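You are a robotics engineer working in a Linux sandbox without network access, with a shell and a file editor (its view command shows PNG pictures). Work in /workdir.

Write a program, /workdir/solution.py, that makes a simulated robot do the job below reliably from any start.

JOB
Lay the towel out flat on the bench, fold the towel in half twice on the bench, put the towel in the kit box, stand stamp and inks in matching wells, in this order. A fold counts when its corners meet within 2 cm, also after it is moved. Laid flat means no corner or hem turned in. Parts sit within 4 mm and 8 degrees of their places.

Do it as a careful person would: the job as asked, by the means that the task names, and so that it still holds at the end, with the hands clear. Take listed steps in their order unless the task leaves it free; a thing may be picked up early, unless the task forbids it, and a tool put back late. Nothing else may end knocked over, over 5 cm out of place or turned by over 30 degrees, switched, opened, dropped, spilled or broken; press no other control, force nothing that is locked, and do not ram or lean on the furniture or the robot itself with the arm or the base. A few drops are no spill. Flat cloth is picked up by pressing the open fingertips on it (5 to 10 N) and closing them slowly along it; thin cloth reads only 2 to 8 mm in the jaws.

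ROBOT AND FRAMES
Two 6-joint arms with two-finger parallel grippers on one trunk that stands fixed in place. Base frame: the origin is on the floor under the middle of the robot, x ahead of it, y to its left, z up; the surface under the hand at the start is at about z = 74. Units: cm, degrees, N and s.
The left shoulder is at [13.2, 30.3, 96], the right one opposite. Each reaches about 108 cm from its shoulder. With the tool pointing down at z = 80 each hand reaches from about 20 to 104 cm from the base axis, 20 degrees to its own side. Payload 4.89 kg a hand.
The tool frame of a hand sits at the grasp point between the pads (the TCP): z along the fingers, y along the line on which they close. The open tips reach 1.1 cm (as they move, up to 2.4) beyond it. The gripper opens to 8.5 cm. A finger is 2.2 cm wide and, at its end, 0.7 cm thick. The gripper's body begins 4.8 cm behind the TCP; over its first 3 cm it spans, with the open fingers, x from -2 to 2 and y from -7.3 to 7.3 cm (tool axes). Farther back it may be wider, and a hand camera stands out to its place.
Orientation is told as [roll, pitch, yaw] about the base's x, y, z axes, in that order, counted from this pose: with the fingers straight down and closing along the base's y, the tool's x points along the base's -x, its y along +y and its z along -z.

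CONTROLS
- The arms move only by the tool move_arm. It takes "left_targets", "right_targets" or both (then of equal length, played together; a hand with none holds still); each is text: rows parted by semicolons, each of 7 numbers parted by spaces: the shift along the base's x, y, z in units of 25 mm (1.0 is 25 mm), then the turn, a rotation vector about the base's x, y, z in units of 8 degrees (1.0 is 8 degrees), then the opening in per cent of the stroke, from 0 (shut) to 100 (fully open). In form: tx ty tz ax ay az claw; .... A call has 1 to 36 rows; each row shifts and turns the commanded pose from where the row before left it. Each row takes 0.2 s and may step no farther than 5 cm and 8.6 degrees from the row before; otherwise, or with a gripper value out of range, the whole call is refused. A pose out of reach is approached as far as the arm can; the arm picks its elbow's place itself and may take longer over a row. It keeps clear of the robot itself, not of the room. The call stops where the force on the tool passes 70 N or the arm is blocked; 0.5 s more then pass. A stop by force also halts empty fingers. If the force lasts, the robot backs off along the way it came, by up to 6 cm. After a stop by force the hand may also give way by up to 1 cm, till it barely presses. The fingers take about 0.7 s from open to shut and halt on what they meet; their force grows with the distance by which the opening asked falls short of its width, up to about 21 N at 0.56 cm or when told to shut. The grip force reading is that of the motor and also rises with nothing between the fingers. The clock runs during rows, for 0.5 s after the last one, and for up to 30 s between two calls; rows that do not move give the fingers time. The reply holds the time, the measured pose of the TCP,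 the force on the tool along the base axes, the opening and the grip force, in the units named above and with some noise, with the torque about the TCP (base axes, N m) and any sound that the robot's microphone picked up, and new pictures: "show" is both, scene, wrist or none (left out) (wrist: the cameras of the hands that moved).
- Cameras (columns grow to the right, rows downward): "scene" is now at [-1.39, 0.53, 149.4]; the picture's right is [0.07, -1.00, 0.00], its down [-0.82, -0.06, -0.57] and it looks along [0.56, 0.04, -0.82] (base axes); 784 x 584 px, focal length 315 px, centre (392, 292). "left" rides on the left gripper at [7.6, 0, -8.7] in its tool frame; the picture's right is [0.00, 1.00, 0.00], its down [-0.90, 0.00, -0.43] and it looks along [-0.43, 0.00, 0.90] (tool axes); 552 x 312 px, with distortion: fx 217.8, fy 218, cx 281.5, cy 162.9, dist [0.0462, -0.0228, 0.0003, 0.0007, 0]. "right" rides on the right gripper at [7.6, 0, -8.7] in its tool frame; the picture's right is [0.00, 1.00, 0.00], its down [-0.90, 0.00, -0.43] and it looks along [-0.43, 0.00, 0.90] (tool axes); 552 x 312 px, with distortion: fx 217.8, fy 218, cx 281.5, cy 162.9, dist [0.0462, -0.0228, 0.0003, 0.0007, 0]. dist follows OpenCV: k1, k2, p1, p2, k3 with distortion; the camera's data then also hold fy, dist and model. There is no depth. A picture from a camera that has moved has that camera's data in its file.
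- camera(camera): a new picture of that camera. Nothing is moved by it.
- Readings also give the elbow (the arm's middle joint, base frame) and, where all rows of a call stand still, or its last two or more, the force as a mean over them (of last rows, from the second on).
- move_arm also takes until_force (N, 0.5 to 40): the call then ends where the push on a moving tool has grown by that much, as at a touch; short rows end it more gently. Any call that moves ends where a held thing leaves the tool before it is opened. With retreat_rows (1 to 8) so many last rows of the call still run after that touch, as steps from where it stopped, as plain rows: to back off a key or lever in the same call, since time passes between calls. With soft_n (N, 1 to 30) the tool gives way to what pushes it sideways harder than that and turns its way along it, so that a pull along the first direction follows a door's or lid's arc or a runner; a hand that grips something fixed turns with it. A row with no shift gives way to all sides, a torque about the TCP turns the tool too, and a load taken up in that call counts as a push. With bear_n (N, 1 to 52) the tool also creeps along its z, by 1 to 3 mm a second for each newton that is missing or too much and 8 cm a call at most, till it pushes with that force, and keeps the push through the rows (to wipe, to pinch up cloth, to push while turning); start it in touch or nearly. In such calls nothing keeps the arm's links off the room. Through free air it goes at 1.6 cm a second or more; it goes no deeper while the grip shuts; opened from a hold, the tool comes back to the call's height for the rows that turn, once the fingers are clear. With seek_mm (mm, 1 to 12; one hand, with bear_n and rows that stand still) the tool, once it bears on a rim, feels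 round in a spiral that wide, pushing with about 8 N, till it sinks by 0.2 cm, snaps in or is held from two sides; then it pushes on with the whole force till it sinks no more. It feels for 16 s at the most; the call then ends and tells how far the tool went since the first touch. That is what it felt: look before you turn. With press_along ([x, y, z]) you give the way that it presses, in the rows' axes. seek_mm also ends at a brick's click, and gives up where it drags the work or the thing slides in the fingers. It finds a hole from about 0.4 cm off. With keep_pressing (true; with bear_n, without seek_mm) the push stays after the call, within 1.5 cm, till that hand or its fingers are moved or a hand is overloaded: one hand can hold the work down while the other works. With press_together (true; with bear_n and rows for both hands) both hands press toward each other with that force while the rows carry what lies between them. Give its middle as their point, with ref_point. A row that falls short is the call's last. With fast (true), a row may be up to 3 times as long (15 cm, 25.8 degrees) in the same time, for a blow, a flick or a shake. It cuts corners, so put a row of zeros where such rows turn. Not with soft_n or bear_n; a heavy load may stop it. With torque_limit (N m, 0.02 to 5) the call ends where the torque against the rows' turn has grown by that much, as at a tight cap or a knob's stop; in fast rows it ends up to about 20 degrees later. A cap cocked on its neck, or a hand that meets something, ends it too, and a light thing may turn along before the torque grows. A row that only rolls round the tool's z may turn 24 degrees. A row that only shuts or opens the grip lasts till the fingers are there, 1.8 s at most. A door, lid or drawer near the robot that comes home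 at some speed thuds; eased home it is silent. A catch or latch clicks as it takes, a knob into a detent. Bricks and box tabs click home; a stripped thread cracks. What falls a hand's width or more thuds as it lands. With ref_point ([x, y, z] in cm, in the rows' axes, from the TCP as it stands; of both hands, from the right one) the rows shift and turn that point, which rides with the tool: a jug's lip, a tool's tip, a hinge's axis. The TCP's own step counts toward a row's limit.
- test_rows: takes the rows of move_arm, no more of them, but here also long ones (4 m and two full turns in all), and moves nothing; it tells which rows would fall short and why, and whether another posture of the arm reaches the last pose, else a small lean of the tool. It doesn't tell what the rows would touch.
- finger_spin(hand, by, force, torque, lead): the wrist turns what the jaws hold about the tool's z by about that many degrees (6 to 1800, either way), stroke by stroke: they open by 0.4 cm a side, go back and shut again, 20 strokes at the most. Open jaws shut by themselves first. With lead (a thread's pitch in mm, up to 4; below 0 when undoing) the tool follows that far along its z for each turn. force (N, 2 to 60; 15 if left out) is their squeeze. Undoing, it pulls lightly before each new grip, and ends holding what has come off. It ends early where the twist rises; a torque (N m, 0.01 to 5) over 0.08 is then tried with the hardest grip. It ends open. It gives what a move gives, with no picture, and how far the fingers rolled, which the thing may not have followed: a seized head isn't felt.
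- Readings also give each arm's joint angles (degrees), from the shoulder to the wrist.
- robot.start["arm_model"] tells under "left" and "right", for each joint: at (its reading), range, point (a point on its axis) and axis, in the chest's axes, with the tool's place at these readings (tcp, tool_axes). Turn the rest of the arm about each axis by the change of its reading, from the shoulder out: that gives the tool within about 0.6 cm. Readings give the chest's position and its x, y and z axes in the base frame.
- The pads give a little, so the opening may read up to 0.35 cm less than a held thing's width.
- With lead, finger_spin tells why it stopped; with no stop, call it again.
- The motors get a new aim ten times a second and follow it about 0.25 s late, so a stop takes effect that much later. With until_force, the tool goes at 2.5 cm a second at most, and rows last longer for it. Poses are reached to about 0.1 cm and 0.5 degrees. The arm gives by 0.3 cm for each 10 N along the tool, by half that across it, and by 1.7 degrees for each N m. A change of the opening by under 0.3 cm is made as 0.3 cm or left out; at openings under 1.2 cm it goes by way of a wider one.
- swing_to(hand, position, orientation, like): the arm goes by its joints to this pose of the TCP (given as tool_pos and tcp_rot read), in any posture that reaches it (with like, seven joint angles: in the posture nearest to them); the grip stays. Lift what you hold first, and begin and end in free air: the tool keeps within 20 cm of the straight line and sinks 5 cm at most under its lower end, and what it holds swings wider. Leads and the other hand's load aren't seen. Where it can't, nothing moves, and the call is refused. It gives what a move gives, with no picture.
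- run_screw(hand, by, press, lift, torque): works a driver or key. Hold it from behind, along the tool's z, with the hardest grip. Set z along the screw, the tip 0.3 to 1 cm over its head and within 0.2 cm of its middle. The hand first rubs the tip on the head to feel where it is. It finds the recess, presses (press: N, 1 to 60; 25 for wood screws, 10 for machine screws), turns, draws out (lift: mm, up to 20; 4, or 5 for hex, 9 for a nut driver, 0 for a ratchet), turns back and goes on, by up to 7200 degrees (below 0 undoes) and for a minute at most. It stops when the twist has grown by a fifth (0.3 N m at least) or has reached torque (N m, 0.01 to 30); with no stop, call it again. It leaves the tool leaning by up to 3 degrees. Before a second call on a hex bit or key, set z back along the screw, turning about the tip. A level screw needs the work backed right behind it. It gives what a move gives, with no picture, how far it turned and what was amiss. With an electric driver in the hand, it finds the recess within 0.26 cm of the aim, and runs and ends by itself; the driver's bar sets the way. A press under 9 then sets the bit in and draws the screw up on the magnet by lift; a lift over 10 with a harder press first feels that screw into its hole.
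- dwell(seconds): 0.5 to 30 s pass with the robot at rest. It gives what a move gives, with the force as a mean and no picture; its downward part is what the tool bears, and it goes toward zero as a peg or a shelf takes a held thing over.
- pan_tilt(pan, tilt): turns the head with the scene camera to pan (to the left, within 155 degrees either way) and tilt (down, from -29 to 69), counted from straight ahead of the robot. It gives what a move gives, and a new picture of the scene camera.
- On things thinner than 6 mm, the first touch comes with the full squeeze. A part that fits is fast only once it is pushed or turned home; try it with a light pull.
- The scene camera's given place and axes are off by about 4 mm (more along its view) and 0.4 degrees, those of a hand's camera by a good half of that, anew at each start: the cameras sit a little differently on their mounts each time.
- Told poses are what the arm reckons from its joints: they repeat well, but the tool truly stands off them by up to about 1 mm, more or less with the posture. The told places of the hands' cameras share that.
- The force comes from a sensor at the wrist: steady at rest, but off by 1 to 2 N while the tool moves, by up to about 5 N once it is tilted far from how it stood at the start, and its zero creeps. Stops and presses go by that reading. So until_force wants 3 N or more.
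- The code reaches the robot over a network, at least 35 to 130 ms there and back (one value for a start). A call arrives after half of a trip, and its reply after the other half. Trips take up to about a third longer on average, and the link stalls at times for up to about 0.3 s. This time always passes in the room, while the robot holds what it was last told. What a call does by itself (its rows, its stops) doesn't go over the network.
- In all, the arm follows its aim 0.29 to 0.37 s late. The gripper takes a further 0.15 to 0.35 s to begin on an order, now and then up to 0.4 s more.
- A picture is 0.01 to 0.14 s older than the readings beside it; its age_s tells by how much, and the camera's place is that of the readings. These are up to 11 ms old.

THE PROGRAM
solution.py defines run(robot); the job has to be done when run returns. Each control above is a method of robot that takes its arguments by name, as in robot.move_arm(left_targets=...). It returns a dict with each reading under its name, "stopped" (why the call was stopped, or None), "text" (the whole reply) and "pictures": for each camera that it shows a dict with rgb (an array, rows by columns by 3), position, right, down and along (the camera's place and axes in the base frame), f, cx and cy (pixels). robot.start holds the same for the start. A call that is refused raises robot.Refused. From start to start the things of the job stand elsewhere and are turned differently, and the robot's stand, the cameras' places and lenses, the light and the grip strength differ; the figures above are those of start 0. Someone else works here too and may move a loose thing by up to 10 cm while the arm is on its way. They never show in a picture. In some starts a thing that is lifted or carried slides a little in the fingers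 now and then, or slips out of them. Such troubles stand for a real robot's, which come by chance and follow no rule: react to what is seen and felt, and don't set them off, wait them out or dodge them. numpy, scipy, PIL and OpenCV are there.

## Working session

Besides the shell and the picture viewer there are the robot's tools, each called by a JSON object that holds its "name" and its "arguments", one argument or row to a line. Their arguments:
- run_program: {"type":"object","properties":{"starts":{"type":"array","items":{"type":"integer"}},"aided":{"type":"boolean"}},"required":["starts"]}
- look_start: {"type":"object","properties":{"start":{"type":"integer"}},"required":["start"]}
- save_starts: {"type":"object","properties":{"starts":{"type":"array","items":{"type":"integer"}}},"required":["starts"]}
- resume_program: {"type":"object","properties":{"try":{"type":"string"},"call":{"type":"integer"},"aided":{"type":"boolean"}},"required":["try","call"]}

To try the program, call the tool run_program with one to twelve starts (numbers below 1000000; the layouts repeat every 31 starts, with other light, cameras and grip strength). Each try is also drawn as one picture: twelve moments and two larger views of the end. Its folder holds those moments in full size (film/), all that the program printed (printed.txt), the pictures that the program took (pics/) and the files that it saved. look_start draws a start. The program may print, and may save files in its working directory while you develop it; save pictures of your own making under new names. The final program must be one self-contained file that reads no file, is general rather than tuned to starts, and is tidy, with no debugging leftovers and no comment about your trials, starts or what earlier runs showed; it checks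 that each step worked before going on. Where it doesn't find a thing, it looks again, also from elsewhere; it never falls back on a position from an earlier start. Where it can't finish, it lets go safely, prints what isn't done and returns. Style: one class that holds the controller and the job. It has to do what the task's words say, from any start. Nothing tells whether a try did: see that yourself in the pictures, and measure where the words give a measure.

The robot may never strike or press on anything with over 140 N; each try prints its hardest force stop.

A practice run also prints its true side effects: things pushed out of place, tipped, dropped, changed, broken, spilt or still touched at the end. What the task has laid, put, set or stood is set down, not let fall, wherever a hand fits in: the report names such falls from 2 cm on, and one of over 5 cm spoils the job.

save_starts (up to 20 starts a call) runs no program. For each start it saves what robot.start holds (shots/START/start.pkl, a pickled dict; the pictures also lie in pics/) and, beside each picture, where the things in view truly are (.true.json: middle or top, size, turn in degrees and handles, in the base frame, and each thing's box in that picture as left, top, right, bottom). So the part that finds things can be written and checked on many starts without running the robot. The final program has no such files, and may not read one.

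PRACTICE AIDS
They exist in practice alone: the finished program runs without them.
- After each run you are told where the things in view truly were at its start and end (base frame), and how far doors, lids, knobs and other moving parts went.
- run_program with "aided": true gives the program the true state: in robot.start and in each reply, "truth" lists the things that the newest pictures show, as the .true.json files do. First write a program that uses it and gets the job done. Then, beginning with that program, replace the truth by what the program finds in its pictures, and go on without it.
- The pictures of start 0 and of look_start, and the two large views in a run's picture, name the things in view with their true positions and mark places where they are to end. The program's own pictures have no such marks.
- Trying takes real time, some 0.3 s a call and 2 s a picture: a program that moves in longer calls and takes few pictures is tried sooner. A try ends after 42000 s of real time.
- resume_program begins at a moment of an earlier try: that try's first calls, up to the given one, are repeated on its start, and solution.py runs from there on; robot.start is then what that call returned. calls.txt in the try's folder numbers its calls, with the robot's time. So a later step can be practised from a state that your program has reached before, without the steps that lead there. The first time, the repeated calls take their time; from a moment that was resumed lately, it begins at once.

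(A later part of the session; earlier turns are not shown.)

View /workdir/tmp/a.png

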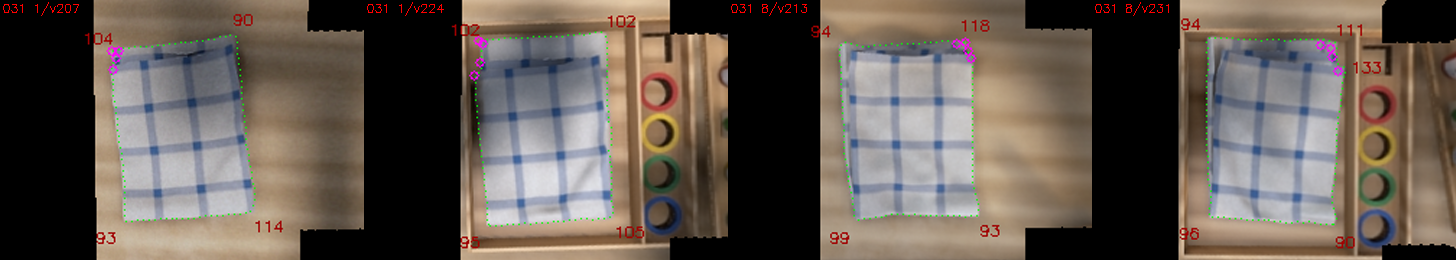

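```bash
cd /workdir && grep -h -E 'box_towel/shove |shove/touch_down ' runs/031_start*/log.txt | sed -E 's/ t[0-9]+ r[0-9]+ [a-z_]*//' | cut -c1-100; cat dev/save.py; cat dev/build.sh; cat dev/last.sh; cat dev/ed.py; sed -n 1,75p src/20_see.py
```

```text
200/shove/touch_down  r[61.3,30.7,73.3,-61.2,0.1,-0.2] F[-0.1,0.3,2.1] w7.9 stopped in row 11 (right
201/shove  r[85.9,-13.5,73.2,-140.3,-0.1,0.2] F[-0.6,2.7,5.7] w8.13 
202/shove  r[88.3,-21.4,73.2,-148.6,0.4,0.0] F[-0.3,2.2,4.6] w8.13 
487/shove/touch_down  l[75.7,-14.5,73.4,-184.3,-0.1,0.1] F[-1.2,0.1,1.9] w8.04 stopped in row 12 (le
488/shove  l[77.5,18.5,73.3,-89.9,0.1,-0.1] F[-1.0,-1.9,4.8] w8.08 
179/shove/touch_down  r[61.6,7.3,73.3,-113.0,-0.0,0.2] F[-0.2,-0.6,2.3] w8.09 stopped in row 12 (rig
180/shove  r[77.5,-16.4,73.2,0.2,0.1,0.0] F[-0.1,2.2,4.9] w8.13 
# usage: save.py run:call ...  -> dev/saved.py
import sys,pickle,glob,zlib,base64,numpy as np
sys.path.insert(0,'dev'); from t5 import recs
out={}
for a in sys.argv[1:]:
    run,n=a.split(':'); n=int(n)
    st=[r for r in recs('runs/'+run) if r[0]==n][0][2]
    fs=sorted(glob.glob(f'runs/{run}/ctx*.pkl')); f=([f for f in fs if int(f[-7:-4])<=n] or fs[:1])[-1]
    c=pickle.load(open(f,'rb')); b=c['bench']; b.grid=None; b.inside=np.float16(np.round(b.inside*8)/8); b.clear=np.float16(np.round(b.clear*8)/8)
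    out[a]=(st,c)
open('dev/saved.py','w').write('SAVED=%r\n'%base64.b64encode(zlib.compress(pickle.dumps(out),9)))
#!/bin/bash
# usage: build.sh [wrapper files]
cd /workdir; cat src/*.py > dev/core.py; cat dev/core.py "$@" > solution.py; python3 -m py_compile solution.py
#!/bin/bash
d=$(ls -d runs/*_start* | tail -1); grep -E '^>> (GAP|w|X)|^[A-Za-z]*Error' $d/log.txt | cut -c4- | sed 's/^GAP //'; rm -f tmp/a.png
python3 dev/crop.py tmp/a.png 4 $(ls $d/pics/*_{left,right}.png 2>/dev/null | sort | tail -${1:-3} | head -$((${1:-3}-1))) $(ls $d/v*.png | tail -${2:-1} | sed 's/$/@180,180,85/')
def sub(f,a,b):
    f='/workdir/src/'+f if '/' not in f else f
    s=open(f).read(); assert s.count(a)==1,(f,a,s.count(a)); open(f,'w').write(s.replace(a,b))
def method(f,name,new):
    import re
    f='/workdir/src/'+f; s=open(f).read()
    m=re.search(r'(    @staticmethod\n)?    def '+name+r'\(.*?\n(?=\n    (def |@|# ---)|\n*\Z)',s,re.S); assert m,name
    rest=s[m.end():]
    open(f,'w').write(s[:m.start()]+(new.strip('\n')+'\n'+rest if new else rest[1:]))
    # ------------------------------------------------------------------ cameras

    def picture(self, camera):
        return self.prepared(camera, self.call("camera", camera=camera)["pictures"][camera])

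    def prepared(self, camera, raw):
        """A picture with its corrected camera, and a mask of the pixels that aren't robot."""
        axes = np.array([raw["right"], raw["down"], raw["along"]], float)
        picture = SimpleNamespace(
            rgb=self.balanced(raw["rgb"]), axes=axes,
            position=np.asarray(raw["position"]) + self.mount_error[camera] @ axes,
            focal=np.array([raw["f"], raw.get("fy", raw["f"])]),
            centre=np.array([raw["cx"], raw["cy"]]) - 0.5, dist=raw.get("dist", np.zeros(5)))
        picture.clear = np.ones(picture.rgb.shape[:2], np.uint8)
        ball = self.unit([point for point in np.ndindex(3, 3, 3) if point != (1, 1, 1)]
                         - np.ones(3))
        for hand in HANDS:
            if hand == camera:
                solids = self.own_fingers(hand)
            else:
                solids = [sphere[:3] + 1.25 * sphere[3] * ball
                          for sphere in self.body(hand, self.pose(hand), self.width(hand))]
            for solid in solids:
                pixels = self.project(picture, solid)
                pixels = pixels[np.isfinite(pixels).all(axis=1)].astype(np.int32)
                if len(pixels) > 2:
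                    cv2.fillConvexPoly(picture.clear, cv2.convexHull(pixels), 0)
        return picture

    def balanced(self, rgb):
        """The picture with its colour cast taken out, so that wood always looks alike."""
        rgb = np.array(rgb, np.float32)
        red, green, blue = np.moveaxis(rgb, -1, 0)
        unclipped = green * np.minimum((green + 4) / (blue + 4), 1.2)
        red += np.clip((red - 240) / 12, 0, 1) * np.maximum(unclipped - red, 0)
        some = rgb[::3, ::3].reshape(-1, 3)
        warmth = self.warmth(some)
        wood = some[(warmth > 0.16) & (warmth < 0.62) & (some[:, 1] > 70)]
        if len(wood) < 600:
            return rgb
        return rgb * np.float32(WOOD / np.median(wood / wood[:, 1:2], axis=0))

    def own_fingers(self, hand):
        """Corner points of convex solids that cover a hand's fingers, for its own camera."""
        pose, half = self.pose(hand), self.width(hand) / 2
        short = self.shortening(2 * half)
        pad = [(half - 0.25, short - 0.25), (half + 1.2, short - 0.25),
               (half - 0.25, short + 4), (half + 2.0, short + 4)]
        link = [(half - 0.8, short + 3.5), (half + 4.2, short + 3.2), (half + 4.2, 9), (-0.1, 9)]
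        return [pose[:3] + self.turn_of(pose).apply([(x, sign * y, z) for y, z in outline
                                                     for x in (-depth, depth)])
                for sign in (-1, 1) for outline, depth in ((pad, 1.3), (link, 2.1))]

    @staticmethod
    def project(picture, points):
        """Pixels of base-frame points; NaN for those far outside the view."""
        local = (np.asarray(points, float) - picture.position) @ picture.axes.T
        depth = np.where(local[..., 2] > 0.5, local[..., 2], np.nan)
        x, y = local[..., 0] / depth, local[..., 1] / depth
        k1, k2, p1, p2, k3 = picture.dist
        r = np.minimum(x * x + y * y, 2.6)
        gain = 1 + r * (k1 + r * (k2 + r * k3))
        bent = np.stack([x * gain + 2 * p1 * x * y + p2 * (r + 2 * x * x),
                         y * gain + 2 * p2 * x * y + p1 * (r + 2 * y * y)], axis=-1)
        return picture.centre + picture.focal * np.clip(bent, -30, 30)

    def sample(self, picture, points):
        """The colours that a picture shows at a 2-D array of points, and which it really sees."""
        pixels = np.nan_to_num(self.project(picture, points), nan=-9.0).astype(np.float32)
        rgb = cv2.remap(picture.rgb, pixels, None, cv2.INTER_LINEAR, borderMode=cv2.BORDER_REPLICATE)
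        return rgb, cv2.remap(picture.clear, pixels, None, cv2.INTER_NEAREST) > 0

    @staticmethod
    def grid(bounds, cell, z):
        """A level raster of points: rows run along x and columns along y."""
```

```bash
cd /workdir && python3 dev/save.py 031_start1:174 031_start8:153 031_start22:166 031_start1:138 031_start1:207 && cat > dev/x1.py <<'E'
@resumed
def run(j):
    j.towel_near=np.array([60.,25.])
    for k,(end,bite,thick,force,rows) in enumerate([('right',1.5,.35,8,7),('left',2.2,.35,8,7),('right',2.9,.35,8,7),('left',2.9,.6,8,7),('right',2.2,.8,8,7),('left',3.6,.35,8,10),('right',2.9,.35,16,7),('left',6.6,.35,8,14)]):
        if k%2==0: c=j.corners_of(j.find_towel())
        p=(c['near'][end].point+c['far'][end].point)/2; out=c['near'][end].aside
        g=j.edge_grip('left',p,out,bite,thick)
        j.touch_down({'left':g.pose},{'left':bite+0.8})
        j.stroke({'left':out},0.0,force,(3,rows,3),thick); w0=j.width('left'); low=j.pose('left')
        j.call('camera',camera='left')
        j.move({'left':[j.at(low[:2]-3*out,BENCH_Z+10,low[3])]},step=1.5)
        j.call('camera',camera='left')
        K=np.array(j.truth['towel']['own_corners']); K=K[np.argsort(np.linalg.norm(K[:,:2]-p,axis=1))[:2]]-j.pose('left')[:3]
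        log('>> X',j.n,end,bite,thick,force,'w',w0,j.width('left'),r1(K))
        j.move({'left':[j.at(p-0.6*out,BENCH_Z+1.3,low[3],-30*out)]},step=1.5)
        j.release({'left':out})
E
dev/build.sh dev/harness.py dev/saved.py dev/x1.py
```

```text
(no output)
```

{"name": "resume_program", "arguments": {
  "try": "031_start1",
  "call": 174,
  "aided": true
}}

```text
start 1: the program ran to its end; ended at 591 s after 96 calls; force stops 0; side effects: none; picture: runs/032_start1/film.png
truly, at the start (base frame, cm): towel middle [75.6, 25.4, 76.8], its own corners [[71.7, 38.5, 74.1], [82.8, 27.7, 74.1], [62.9, 14.8, 74.1], [74.1, 34.4, 78.4]], 15% lying open; bench top [82.3, -29.5, 74.0], turned -90.0 degrees; kit box top [58.8, -21.2, 74.5], turned -90.0 degrees; dot stamp middle [59.9, -47.3, 77.6], turned -177.0 degrees; red ink pot middle [66.5, -47.0, 76.9], turned -87.0 degrees; yellow ink pot middle [53.4, -47.7, 76.9], turned -87.0 degrees; green ink pot middle [46.8, -48.0, 76.9], turned -87.0 degrees; blue ink pot middle [73.1, -46.6, 76.9], turned -87.0 degrees; ink tray middle [59.9, -47.3, 74.5], turned -87.0 degrees; kit box middle [58.8, -24.5, 75.8], turned -90.0 degrees
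truly, at the end (base frame, cm): towel middle [61.6, 32.8, 73.9], its own corners [[52.9, 10.3, 75.1], [57.0, 52.5, 68.3], [53.6, 50.8, 68.2], [51.0, 10.6, 74.1]], 46% lying open; bench top [82.3, -29.5, 74.0], turned -90.0 degrees; kit box top [58.4, -22.1, 74.5], turned -88.0 degrees; dot stamp middle [59.9, -47.3, 77.6], turned -177.0 degrees; red ink pot middle [66.5, -47.0, 76.9], turned -87.0 degrees; yellow ink pot middle [53.4, -47.7, 76.9], turned -87.0 degrees; green ink pot middle [46.8, -48.0, 76.9], turned -87.0 degrees; blue ink pot middle [73.1, -46.6, 76.9], turned -87.0 degrees; kit box middle [58.5, -25.4, 75.8], turned -88.0 degrees; ink tray middle [59.9, -47.3, 74.5], turned -87.0 degrees
```

```bash
cd /workdir; grep -E '^>> X|Error' runs/032_start1/log.txt; ls runs/032_start1/pics/*.png | tr '\n' ' ' | sed 's/runs.032_start1.pics.//g'; cat > dev/own.py <<'E'
# own.py RUN : crops between the fingers of the pictures taken with nearly shut jaws
import sys,glob,cv2,numpy as np; sys.path.insert(0,'dev'); from t5 import recs
T=[]
for run in sys.argv[1:]:
    cams=[r for r in recs('runs/'+run) if r[1] in('camera','pan_tilt')]; fs=sorted(f for f in glob.glob(f'runs/{run}/pics/*.png'))[-len(cams):]
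    for r,f in zip(cams,fs):
        h=f.split('_')[-1][:-4]
        if h!='scene' and r[2][h+'_grip_width']<3:
            im=cv2.resize(cv2.imread(f)[130:300,150:410],None,fx=1.6,fy=1.6,interpolation=cv2.INTER_CUBIC); cv2.putText(im,f"{run[9:]}/{r[0]} w{r[2][h+'_grip_width']}",(2,12),0,.45,(0,0,255)); T.append(im)
c=4; T+=[T[0]*0]*(-len(T)%c); cv2.imwrite('tmp/a.png',np.vstack([np.hstack(T[i:i+c]) for i in range(0,len(T),c)]))
E
rm -f tmp/a.png; python3 dev/own.py 032_start1
```

```text
>> X 8 right 1.5 0.35 8 w 0.27 0.19 [[-7.6, -1.4, -3.2], [-8.6, -3.8, -9.5]]
>> X 19 left 2.2 0.35 8 w 0.19 0.19 [[-5.9, 3.5, -2.2], [-8.5, 5.3, -9.7]]
>> X 32 right 2.9 0.35 8 w 0.15 0.15 [[-6.6, -1.3, -1.0], [-8.5, -4.3, -9.5]]
>> X 43 left 2.9 0.6 8 w 0.65 0.19 [[-7.1, 2.0, -0.8], [-8.8, 3.1, -4.0]]
>> X 56 right 2.2 0.8 8 w 0.46 0.19 [[-6.7, 0.6, 0.7], [-8.9, -3.4, -9.6]]
>> X 67 left 3.6 0.35 8 w 0.61 0.19 [[-4.5, 3.9, -3.1], [-5.2, 4.9, -6.1]]
>> X 80 right 2.9 0.35 16 w 0.53 0.15 [[-6.8, -0.2, 1.0], [-8.9, -4.2, -9.2]]
>> X 91 left 6.6 0.35 8 w 0.46 0.42 [[-7.7, 2.5, 2.3], [-6.1, -2.3, 2.7]]
212_left.png 214_left.png 218_left.png 220_left.png 230_left.png 232_left.png 240_left.png 244_left.png 246_left.png 256_left.png 258_left.png 266_left.png 270_left.png 272_left.png 282_left.png 284_left.png 291_left.png 296_left.png 298_left.png 308_left.png 310_left.png 
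```

View /workdir/tmp/a.png

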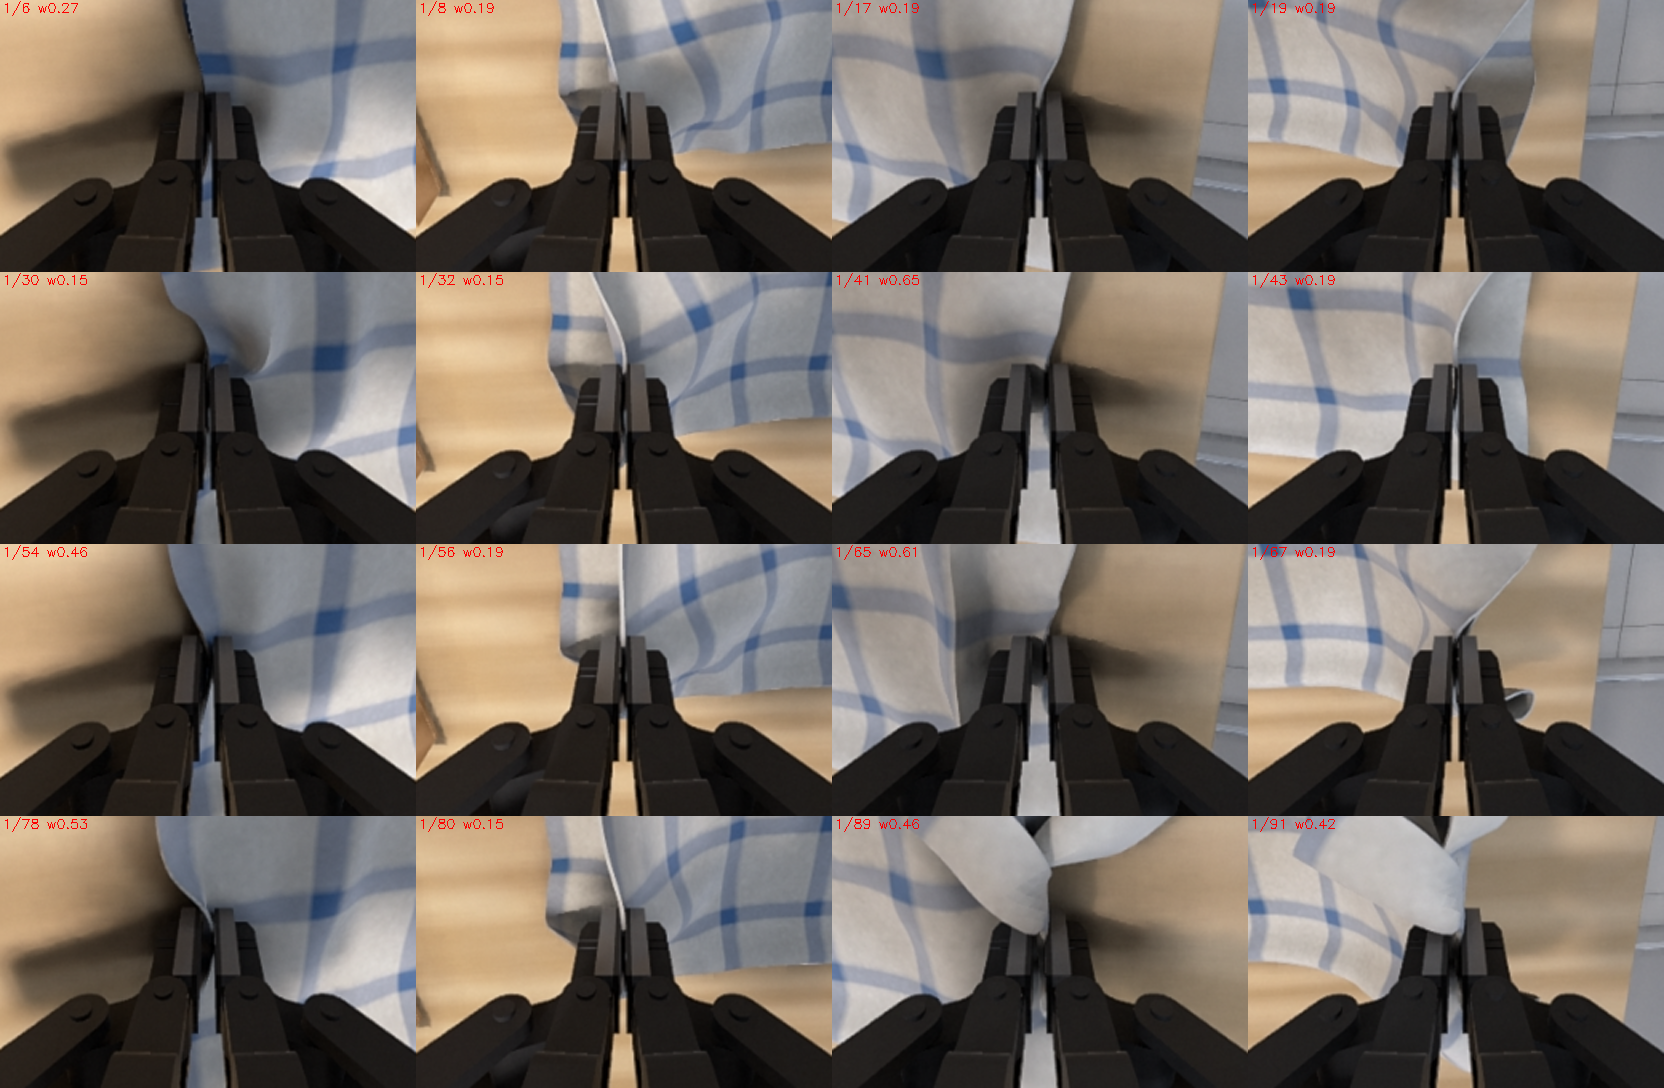

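```bash
cd /workdir && cat > dev/x1.py <<'E'
def trial(j,c,end,hand,bite,opening,thick,force,cap,sym=False,rows=10,frac=0.5):
    j.roll_over=lambda step,w:np.minimum(np.degrees(step/(w+0.7)),cap)
    p=(1-frac)*c['near'][end].point+frac*c['far'][end].point; out=c['near'][end].aside
    pose=j.stance(hand,p-(bite-opening/2)*out,out,opening,j.roll_over(thick,opening))
    j.touch_down({hand:pose},{hand:opening})
    j.stroke({hand:out},opening,force,(2,1,2),thick); tq=np.array(j.state[hand+'_torque'])[:2]@j.leftward(out); z=j.pose(hand)[2]+j.shortening(opening)-74
    j.stroke({hand:out*(1e-3 if sym else 1)},0.0,force,(1,rows,3),thick); w0=j.width(hand); low=j.pose(hand)
    j.move({hand:[j.shifted(low,-0.5*out,BENCH_Z+5)]},step=1.5)
    j.call('camera',camera=hand)
    K=np.array(j.truth['towel']['own_corners']); K=K[np.argsort(np.linalg.norm(K[:,:2]-p,axis=1))[:2]]-j.pose(hand)[:3]
    log('>> X',j.n,end[0],bite,opening,thick,force,cap,'arm',round(-100*tq/force,1),'z',round(z,2),'w',w0,j.width(hand),r1(K[:,2]))
    j.move({hand:[low+[0,0,0.4,0,0,0]]},step=1.5)
    j.stroke({hand:out},7.0,4,(0,8,4),0.0); j.lift([hand],6)
@resumed
def run(j):
    j.towel_near=np.array([60.,25.])
    for a in [(4.5,5.3,.2,8,16),(4.5,5.3,.2,12,3),(4.0,3.3,0,8,0,True),(3.3,4.1,.2,12,4),(4.5,5.3,.1,12,2),(5.2,4.5,0,8,0,True),(4.5,5.3,.35,8,16),(5.2,6.0,.2,12,3)]:
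        c=j.corners_of(j.find_towel())
        for end in HANDS: trial(j,c,end,'left',*a)
E
dev/build.sh dev/harness.py dev/saved.py dev/x1.py
```

```text
(no output)
```

{"name": "resume_program", "arguments": {
  "try": "031_start1",
  "call": 174,
  "aided": true
}}

```text
start 1: the program ran to its end; ended at 773 s after 164 calls; force stops 0; side effects: none; picture: runs/033_start1/film.png
truly, at the start (base frame, cm): towel middle [75.6, 25.4, 76.8], its own corners [[71.7, 38.5, 74.1], [82.8, 27.7, 74.1], [62.9, 14.8, 74.1], [74.1, 34.4, 78.4]], 15% lying open; bench top [82.3, -29.5, 74.0], turned -90.0 degrees; kit box top [58.8, -21.2, 74.5], turned -90.0 degrees; dot stamp middle [59.9, -47.3, 77.6], turned -177.0 degrees; red ink pot middle [66.5, -47.0, 76.9], turned -87.0 degrees; yellow ink pot middle [53.4, -47.7, 76.9], turned -87.0 degrees; green ink pot middle [46.8, -48.0, 76.9], turned -87.0 degrees; blue ink pot middle [73.1, -46.6, 76.9], turned -87.0 degrees; ink tray middle [59.9, -47.3, 74.5], turned -87.0 degrees; kit box middle [58.8, -24.5, 75.8], turned -90.0 degrees
truly, at the end (base frame, cm): towel middle [61.4, 23.7, 74.4], its own corners [[52.7, 0.8, 74.6], [56.7, 47.7, 74.7], [56.0, 47.9, 74.1], [51.8, 1.4, 74.1]], 47% lying open; bench top [82.3, -29.5, 74.0], turned -90.0 degrees; kit box top [58.4, -22.1, 74.5], turned -88.0 degrees; dot stamp middle [59.9, -47.3, 77.6], turned -177.0 degrees; red ink pot middle [66.5, -47.0, 76.9], turned -87.0 degrees; yellow ink pot middle [53.4, -47.7, 76.9], turned -87.0 degrees; green ink pot middle [46.8, -48.0, 76.9], turned -87.0 degrees; blue ink pot middle [73.1, -46.6, 76.9], turned -87.0 degrees; kit box middle [58.5, -25.4, 75.8], turned -88.0 degrees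; ink tray middle [59.9, -47.3, 74.5], turned -87.0 degrees
```

```bash
cd /workdir; grep -E '^>> X|Error' runs/033_start1/log.txt; rm -f tmp/a.png; python3 dev/own.py 033_start1
```

```text
>> X 8 l 4.5 5.3 0.2 8 16 arm -0.5 z 0.11 w 1.06 0.76 [-4.6, -2.6]
>> X 17 r 4.5 5.3 0.2 8 16 arm -1.3 z 0.09 w 0.76 0.19 [-4.5, 0.1]
>> X 30 l 4.5 5.3 0.2 12 3 arm 1.3 z 0.09 w 0.8 0.3 [-2.0, 0.8]
>> X 39 r 4.5 5.3 0.2 12 3 arm -0.3 z 0.08 w 1.03 1.03 [2.0, -4.4]
>> X 50 l 4.0 3.3 0 8 0 arm 0.2 z 0.22 w 1.06 1.03 [-2.7, -4.6]
>> X 59 r 4.0 3.3 0 8 0 arm -2.4 z 0.21 w 0.91 0.19 [1.9, -4.5]
>> X 70 l 3.3 4.1 0.2 12 4 arm 1.2 z 0.1 w 0.53 0.34 [1.3, -1.1]
>> X 79 r 3.3 4.1 0.2 12 4 arm -0.1 z 0.11 w 0.27 0.19 [1.8, -4.3]
>> X 90 l 4.5 5.3 0.1 12 2 arm -0.6 z 0.08 w 0.72 0.3 [1.8, 0.6]
>> X 99 r 4.5 5.3 0.1 12 2 arm -3.4 z 0.1 w 0.8 0.53 [-3.5, 3.4]
>> X 110 l 5.2 4.5 0 8 0 arm -1.5 z 0.18 w 0.65 0.49 [2.3, -3.1]
>> X 119 r 5.2 4.5 0 8 0 arm -4.5 z 0.14 w 0.57 0.23 [-4.5, 2.8]
>> X 132 l 4.5 5.3 0.35 8 16 arm 4.1 z 0.15 w 0.57 0.34 [2.5, 0.8]
>> X 141 r 4.5 5.3 0.35 8 16 arm 2.2 z 0.12 w 0.65 0.61 [-3.8, 0.3]
>> X 152 l 5.2 6.0 0.2 12 3 arm 1.0 z 0.08 w 0.65 0.46 [0.8, -1.1]
>> X 161 r 5.2 6.0 0.2 12 3 arm -0.2 z 0.06 w 0.72 0.3 [-1.5, 0.6]
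```

View /workdir/tmp/a.png

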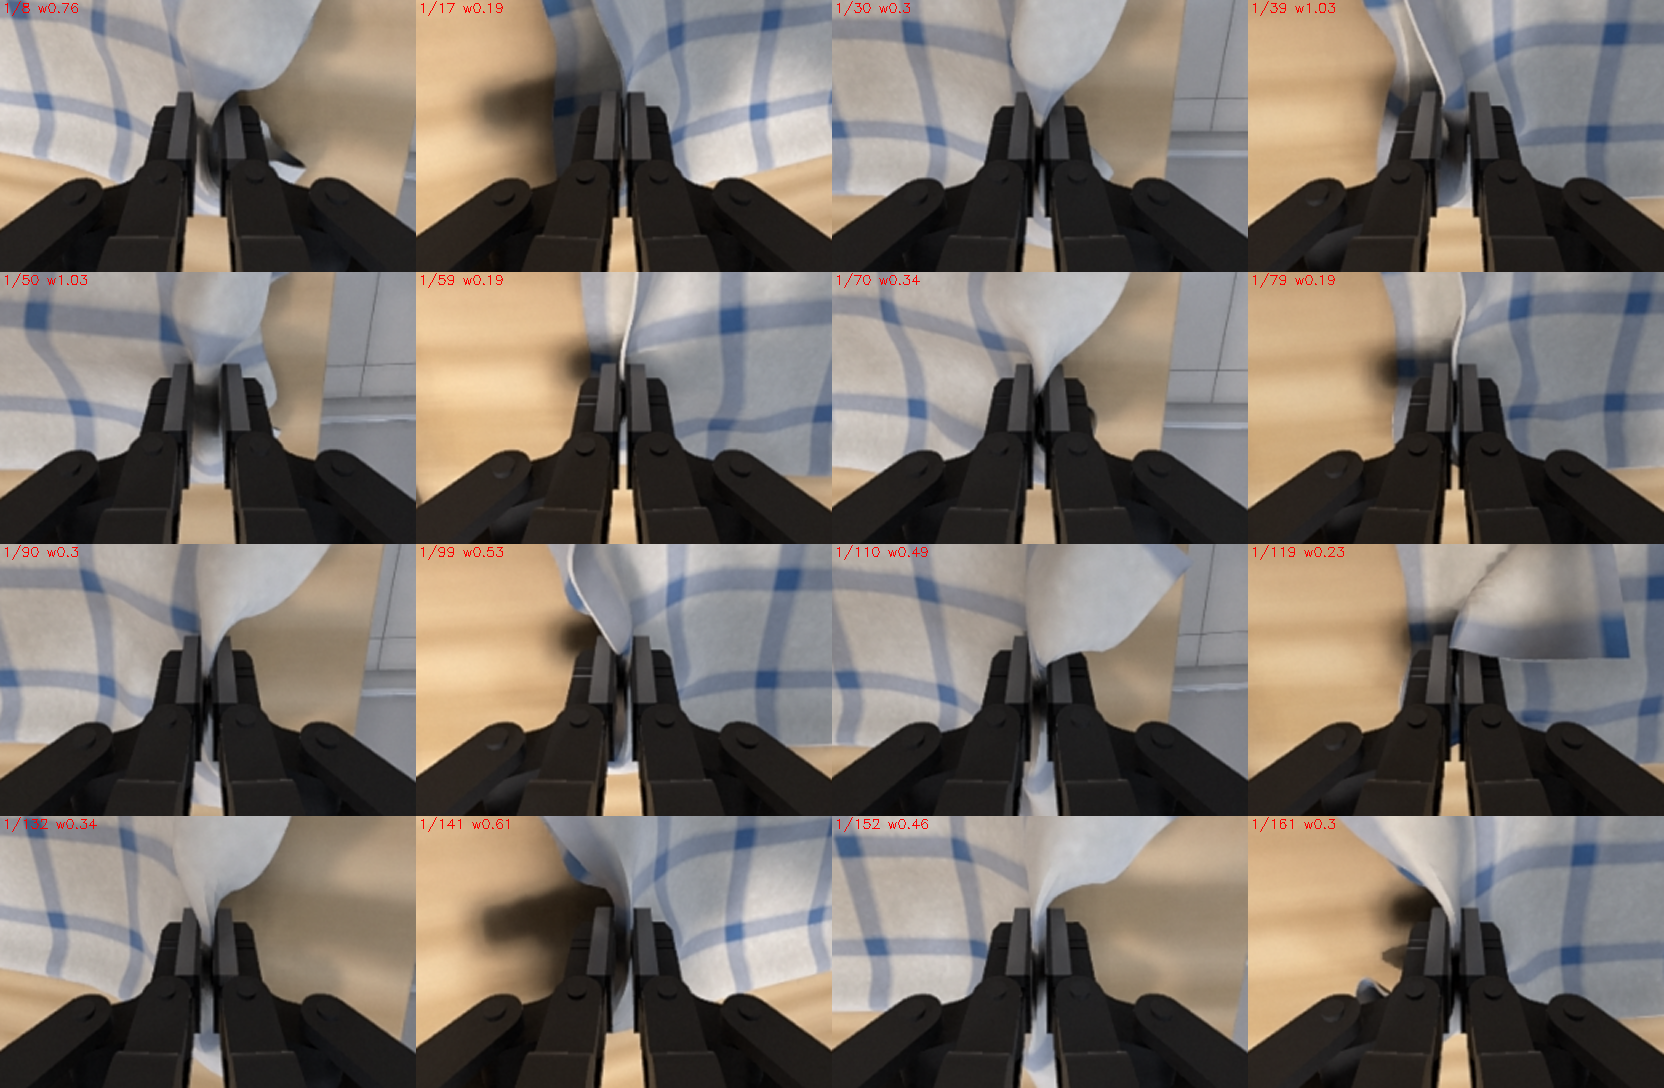

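```bash
cd /workdir && grep -E '^>> SEEN (147|161|178|196|282|296|392) |@site' runs/031_start16/log.txt; awk '$1+0>=138 && $1+0<144' runs/031_start16/log.txt | sed -E 's/ t[0-9]+ r[0-9]+ [a-z_]*//; s/ F\[[^]]*\]//g' | cut -c1-150; rm -f tmp/a.png; python3 dev/seq.py 031_start5:116:520 031_start22:191:396
```

```text
>> @site [89.  3.] 0.0
>> SEEN 147 area 95 true 0.94 [32.5 47.2 32.6 47.3] [0.1 0.4 1.8 0.1] 1.3 Z [0.  0.  1.6 1. ] [45.7 32.  43.7 28.7]
>> SEEN 161 area 95 true 0.95 [32.5 47.5 32.3 47.4] [0.1 0.3 0.7 0.2] 0.7 Z [0.2 0.  0.5 2.1] [45.8 32.8 46.2 30.3]
>> SEEN 178 area 94 true 0.93 [32.  47.  32.5 47.5] [0.1 0.1 0.3 0.2] 0.6 Z [0.  0.  0.3 2. ] [45.6 31.9 45.8 30.5]
>> SEEN 196 area 91 true 0.91 [30.6 46.7 31.4 47.6] [0.7 0.6 0.2 1. ] 1.9 Z [1.  2.7 0.  0. ] [44.5 28.3 46.  30.1]
>> SEEN 282 area 98 true 0.96 [33.4 47.  33.8 47.2] [0.9 0.4 0.8 0.1] 1.1 Z [0.7 1.  0.  0. ] [46.7 33.9 44.6 33.4]
>> SEEN 296 area 101 true 0.99 [34.3 47.3 34.2 47.3] [0.6 0.7 0.4 0.1] 0.5 Z [0.5 1.4 0.  0. ] [46.8 34.  46.3 34.1]
>> SEEN 392 area 100 true 0.99 [34.  46.8 34.4 47.8] [0.9 0.5 0.2 0.9] 0.6 Z [1.3 0.8 0.  1.4] [45.8 34.2 46.4 33.2]
138/spread/carry  l[89.0,20.8,112.3,-90.0,10.2,-2.2] w0.19 r[89.0,-18.7,112.4,89.9,11.0,3.2] w0.29 
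139/spread/tauten  l[89.0,25.2,112.3,-90.0,10.2,-2.3] w0.19 r[89.0,-18.6,112.3,89.9,11.0,3.3] w0.29 stopped in row 11 (left hand): the force on the to
140/spread/carry  l[109.2,24.3,109.9,-89.9,47.1,-8.1] w0.19 r[109.2,-18.3,109.9,90.2,50.3,11.6] w0.29 
141/spread/carry  l[73.3,24.3,75.0,-135.0,19.9,-19.8] w0.26 r[73.3,-18.2,75.1,134.6,7.1,6.9] w0.29 
142/release/set_jaws  l[73.3,24.3,75.0,-135.0,19.9,-19.8] w1.63 r[73.3,-18.2,75.1,134.6,7.0,7.0] w1.57 
143/spread/release  l[70.8,26.7,82.0,-134.9,0.0,0.0] w1.63 r[70.9,-20.7,82.0,134.9,0.1,-0.2] w1.57 
```

View /workdir/tmp/a.png

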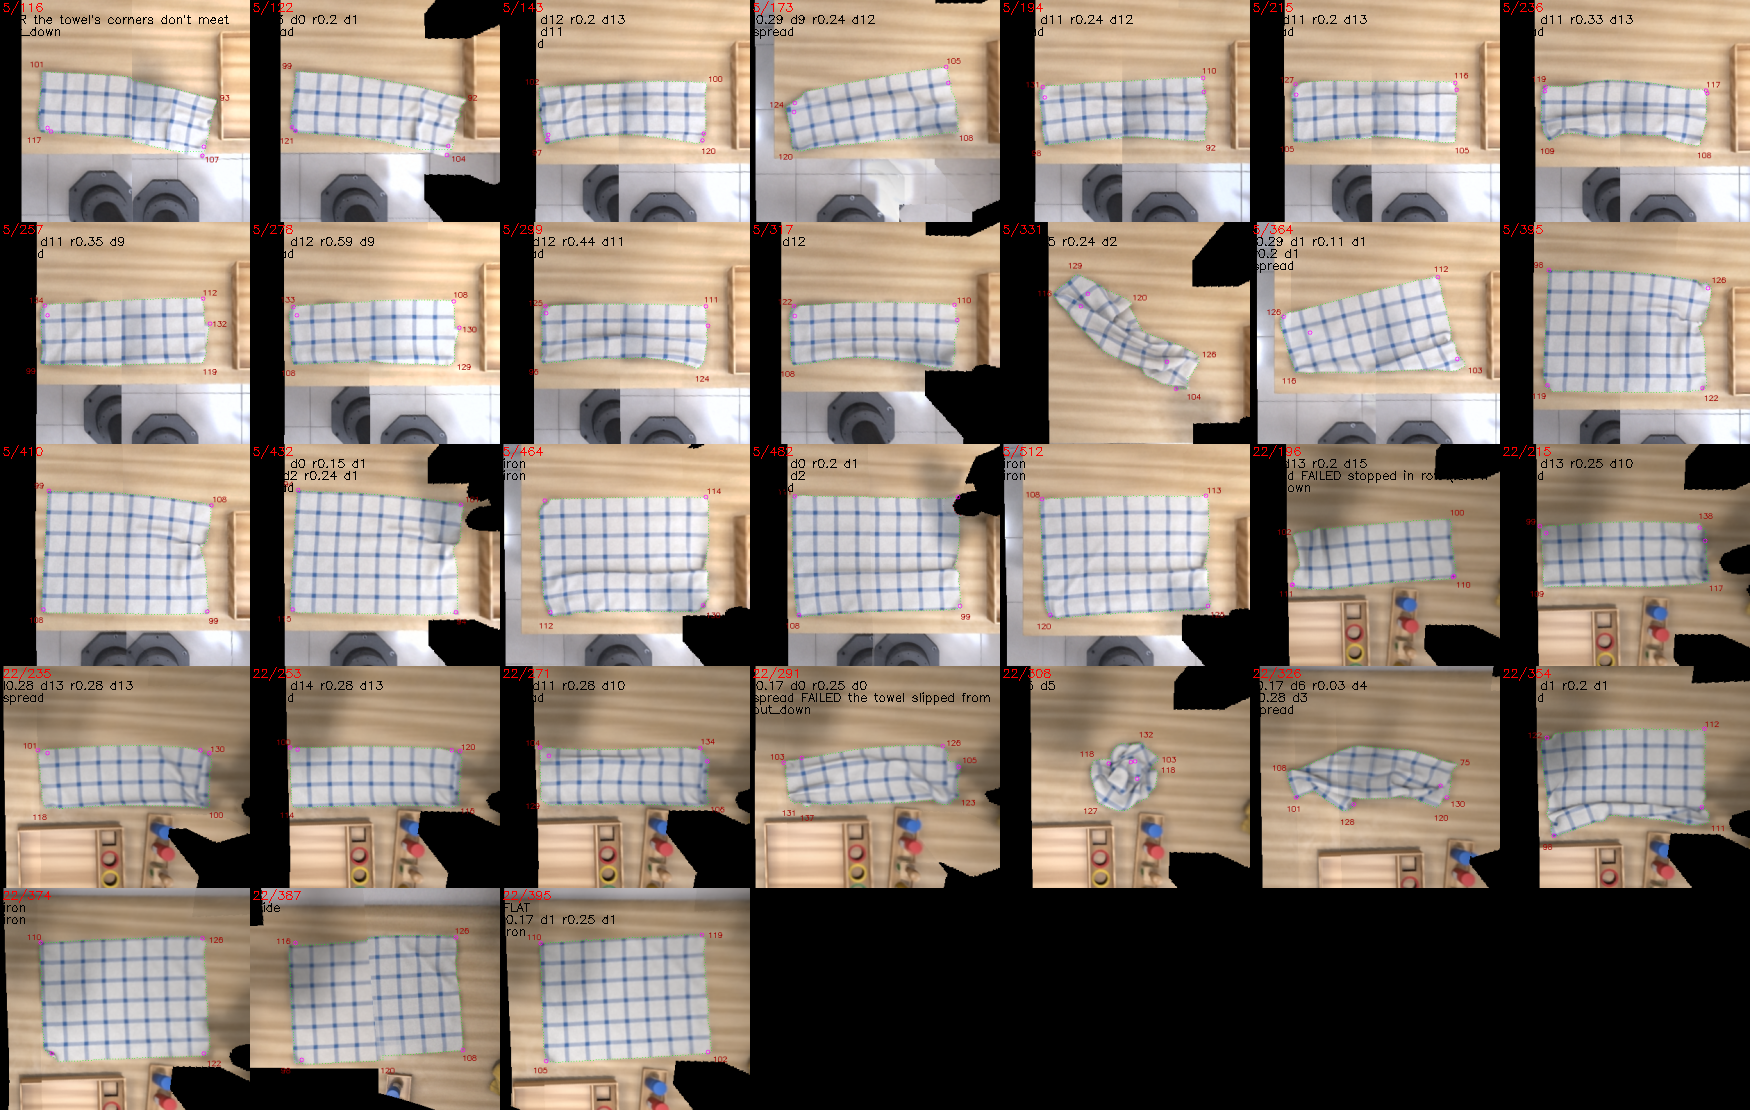

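```bash
cd /workdir && cat dev/off.py dev/t5.py dev/rep.py | cut -c1-260; awk '($1+0>=274 && $1+0<=277)||($1+0>=320 && $1+0<=322)' runs/031_start17/log.txt | sed -E 's/ t[0-9]+ r[0-9]+ [a-z_]*//; s/ F\[[^]]*\]//g' | cut -c1-150;  awk '($1+0>=197 && $1+0<=200)' runs/031_start16/log.txt | sed -E 's/ t[0-9]+ r[0-9]+ [a-z_]*//; s/ F\[[^]]*\]//g' | cut -c1-150; sed -n 75,161p src/20_see.py
```

```text
import sys,pickle,numpy as np
sys.path.insert(0,'/workdir/dev')
from core import *
np.set_printoptions(precision=1,suppress=True,linewidth=200)
LAY={0:(67,15.5),1:(82,-29.5),2:(67,10.5),3:(82,-19.5),4:(87,-14.5),5:(97,-34.5),6:(87,-24.5),7:(77,-24.5),8:(67,-24.5),9:(92,-29.5),11:(62,-9.5),12:(62,10.5),15:(97,-24.5),16:(72,20.5),17:(102,-19.5),18:(72,15.5),22:(77,10.5),25:(82,-39.5),26:(72,-19.5),29:(8
def job(s):
    st=pickle.load(open('/workdir/shots/%d/start.pkl'%s,'rb'))
    j=KitJob(SimpleNamespace(start=st)); b=np.array(LAY[s])+[.3,0]
    g=j.grid(ROOM,.5,74); P=g.points[...,:2]
    j.bench=SimpleNamespace(grid=g,inside=np.min([41.5,79]-abs(P-b),axis=2),clutter=np.linalg.norm(P-b-[-5.3,-58],axis=2)<14)
    c=b+[-23.5,5]; j.box=SimpleNamespace(along=np.array([1.,0]),across=np.array([0,1.]),centre=c,bay=c+[0,3.3])
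    j.parts={n:b+[-21+d,-18] for n,d in zip(INKS+('stamp',),(-12,-6,6,12,0))}
    j.mark_obstacles(); j.site=j.choose_site(); return j
import pickle,sys,numpy as np
np.set_printoptions(precision=1,suppress=True,linewidth=200)
def recs(run):
    o=[]
    with open(run+'/states.pkl','rb') as f:
        while True:
            try:o.append(pickle.load(f))
            except EOFError:return o
if __name__=='__main__':
  for run in sys.argv[1:]:
    R=recs(run); seen=[int(l.split()[2]) for l in open(run+'/log.txt') if l.startswith('>> SEEN')]
    print(run)
    for r in R:
        if r[0] in seen:
            t=r[3]['towel']; K=np.array(t['own_corners'])
            if t['lies_open']>0.88:
                s=np.cross(K[1,:2]-K[0,:2],K[3,:2]-K[0,:2])>0
                print(r[0],t['lies_open'],'up' if s else 'dn','near','01' if K[:2,0].mean()<K[2:,0].mean() else '23',K[:,2]-74.1,np.linalg.norm(np.roll(K,-1,0)[:,:2]-K[:,:2],axis=1),t['top_z'])
import sys,re; sys.path.insert(0,'dev'); from t5 import recs
for a in sys.argv[1:]:
    run,ns=a.split(':'); R={r[0]:r[2] for r in recs('runs/'+run)}
    for n in map(int,ns.split(',')):
        s=R[n]; print(run,n,' | '.join(l for l in s['text'].split('\n') if not re.match(r'(time|chest|head|(left|right)_)',l))[:420],s['left_joint angles'],s['right_joint angles'])
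274/close_up/travel  l[76.2,55.4,85.1,180.5,0.1,0.3] w8.53 r[89.7,10.4,85.6,30.8,20.1,12.7] w8.53 
275/close_up/travel  l[76.1,55.4,84.6,184.9,-0.3,0.1] w8.53 r[90.1,10.5,85.6,31.5,20.6,12.6] w8.53 
276/take/close_up left 
277/take/close_up right 
320/close_up/travel  l[79.1,58.4,84.8,88.5,0.1,-0.2] w8.53 r[89.9,10.9,85.5,30.6,20.3,12.9] w8.53 
321/take/close_up left 
322/take/close_up right 
197/close_up/travel  l[102.1,23.5,85.2,-42.9,17.7,-3.1] w8.51 r[102.7,-20.5,85.5,11.2,20.5,4.4] w8.51 
198/take/close_up left 
199/take/close_up right 
200/put_down/set_jaws  l[102.1,23.5,85.3,-42.9,17.8,-3.0] w3.01 r[102.6,-20.5,85.5,11.3,20.6,4.5] w3.04 
        """A level raster of points: rows run along x and columns along y."""
        x, y = np.mgrid[bounds[0]:bounds[1]:cell, bounds[2]:bounds[3]:cell]
        return SimpleNamespace(origin=np.array([bounds[0], bounds[2]]), cell=cell,
                               points=np.dstack([x, y, np.full_like(x, z)]))

    def grid_around(self, point, half, cell, z):
        return self.grid((point[0] - half, point[0] + half, point[1] - half, point[1] + half),
                         cell, z)

    @staticmethod
    def read(grid, layer, points):
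        """Values of a raster at base-frame points."""
        index = (np.asarray(points)[..., :2] - grid.origin) / grid.cell
        values = ndimage.map_coordinates(layer, index.reshape(-1, 2).T, order=1, mode="nearest")
        return values.reshape(index.shape[:-1])

    @staticmethod
    def warmth(rgb):
        """Red over blue, in logs: high on wood, near zero on the towel, below it on stripes."""
        return np.log((rgb[..., 0] + 4.0) / (rgb[..., 2] + 4.0))

    @staticmethod
    def ink_strength(rgb, ink):
        """How strongly each pixel shows an ink's colour; above zero counts as that colour."""
        red, green, blue = np.moveaxis(np.log(rgb + 12.0), -1, 0)
        return {"red": np.minimum(red - green - 0.36, 1.5 * (red - green) - (red - blue) - 0.05),
                "yellow": np.minimum(2 * green - blue - red - 0.18, red - green + 0.12),
                "green": np.minimum(green - red - 0.09, 3 * (green - blue) - 0.15),
                "blue": np.minimum(blue - red - 0.25, 3 * (blue - green) - 0.3)}[ink]

    @staticmethod
    def disc(radius):
        return cv2.getStructuringElement(cv2.MORPH_ELLIPSE, (2 * radius + 1, 2 * radius + 1))

    def tidied(self, mask, opened, closed=0):
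        mask = cv2.morphologyEx(mask.astype(np.uint8), cv2.MORPH_CLOSE, self.disc(closed))
        return cv2.morphologyEx(mask, cv2.MORPH_OPEN, self.disc(opened)) > 0

    @staticmethod
    def largest(mask, weight=None):
        labels, count = ndimage.label(mask)
        if not count:
            return np.zeros(mask.shape, bool)
        sizes = ndimage.sum(mask if weight is None else weight, labels, range(1, count + 1))
        return labels == 1 + np.argmax(sizes)

    def fingertip_pixels(self, picture):
        """Middle column, spacing and top row of the wide-open fingertips; None if unclear."""
        found = []
        for sign in (-1, 1):
            column, row = (picture.centre + [76 * sign, 38]).astype(int)
            patch = picture.rgb[row - 25:row + 40, column - 30:column + 30]
            shade = cv2.GaussianBlur(1.6 * patch[..., 0] - patch[..., 2], (0, 0), 0.7)
            shade = cv2.resize(shade, None, fx=4, fy=4, interpolation=cv2.INTER_CUBIC)
            dark = self.largest(self.tidied(shade < np.percentile(shade, [10, 70]).mean(), 4))
            x, y, wide, _ = cv2.boundingRect(dark.astype(np.uint8))
            found.append((column - 30.5 + (x + wide * (sign < 0)) / 4, row - 25.5 + y / 4, y))
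        (u0, v0, top0), (u1, v1, top1) = found
        if abs(v0 - v1) > 1.6 or abs(u1 - u0 - 151) > 12 or min(top0, top1) < 8:
            return None
        return (u0 + u1) / 2, u1 - u0, (v0 + v1) / 2

    def calibrate(self, hand, pictures):
        """Find how a hand's camera sits on its mount from where it sees its own fingertips."""
        seen = [tips for tips in map(self.fingertip_pixels, pictures) if tips]
        if not seen:
            return
        column, spacing, row = np.median(seen, axis=0)
        focal, centre = pictures[0].focal, pictures[0].centre
        depth = STROKE * focal[0] / spacing
        self.mount_error[hand] = np.array([(centre[0] - column) / focal[0] * depth,
                                           1.76 - (row - centre[1]) / focal[1] * (depth - 0.6),
                                           12.25 - depth])

    def viewpoint(self, hand, target, distance, yaws):
        """The most upright pose whose camera has the target in view, clear of the fingers."""
        outward = self.unit(target[:2] - self.arms[hand].base[:2])
        for lean in range(0, 75, 3):
            for yaw in yaws:
                pose = self.at(target, 0.0, yaw, lean * outward)
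                sight, mount = self.turn_of(pose).apply([[0.15, 0, -0.99], [-7.6, 0, 8.7 + TIP]])
                pose[:3] = np.append(target[:2], BENCH_Z) - distance * sight - mount
                pose[2] = max(pose[2], BENCH_Z + 9)
                if self.comfortable(hand, pose):
                    return pose
        return pose
```

```bash
cd /workdir && cat >> dev/off.py <<'E'
import glob,json
from t5 import recs
_R={}
def replay(run,n,j=None):
    """the job as it was at camera call n of a run, and that picture"""
    R=_R.setdefault(run,None) or recs('/workdir/runs/'+run); _R[run]=R
    cams=[r for r in R if r[1] in('camera','pan_tilt')]; fs=sorted(glob.glob(f'/workdir/runs/{run}/pics/*.png'),key=lambda f:int(f.split('/')[-1].split('_')[0]))[-len(cams):]
    r,f=next((r,f) for r,f in zip(cams,fs) if r[0]==n)
    if j is None:
        j=KitJob(SimpleNamespace(start=r[2])); cs=sorted(glob.glob(f'/workdir/runs/{run}/ctx*.pkl'))
        vars(j).update(pickle.load(open(([c for c in cs if int(c.split('ctx')[1][:-4])<=n] or cs[:1])[-1],'rb')))
    j.state.update(r[2]); j.truth=r[3]; raw=json.load(open(f[:-3]+'json')); raw['rgb']=cv2.imread(f)[...,::-1]; j.file=f
    return j,j.prepared(f.split('_')[-1][:-4],raw)
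def sheet(T,c):
    T=list(T); T+=[T[0]*0]*(-len(T)%c); cv2.imwrite('/workdir/tmp/a.png',np.vstack([np.hstack(T[i:i+c]) for i in range(0,len(T),c)]))
E
cat > tmp/q.py <<'E'
import sys; sys.path.insert(0,'dev'); from off import *
T=[]
for run,n in (('031_start17',276),('031_start17',277),('031_start17',321),('031_start17',322),('031_start16',198),('031_start16',199)):
    j,p=replay(run,n); K=np.array(j.truth['towel']['own_corners']); k=K[np.linalg.norm(K-p.position,axis=1).argmin()]
    s=j.silhouette([p],k[:2],13,0.07); im=np.uint8(np.clip(p.rgb[...,::-1],0,255)).copy()
    for q,c in zip(j.project(p,np.c_[s.outline,np.full(len(s.outline),74.25)]),s.cut): cv2.circle(im,tuple(map(int,q)),1,(0,0,255) if c else (0,255,0))
    print(run,n,k,[(t.point.round(1),round(t.angle)) for t in j.tips_of(s)]); T.append(im)
sheet(T,3)
E
rm -f tmp/a.png; python3 tmp/q.py
```

```text
031_start17 276 [80.2 57.2 75.1] [(array([80. , 57.1]), 65), (array([77.8, 52.1]), 132)]
031_start17 277 [69.4  3.  76.1] []
031_start17 321 [80.6 57.8 74.5] [(array([80.5, 57.9]), 81), (array([78. , 54.5]), 130)]
031_start17 322 [69.4  2.8 76.3] []
031_start16 198 [101.7  26.6  74.1] [(array([103.3,  26.5]), 101)]
031_start16 199 [103.7 -19.4  74.1] [(array([105.5, -18.6]), 131)]
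```

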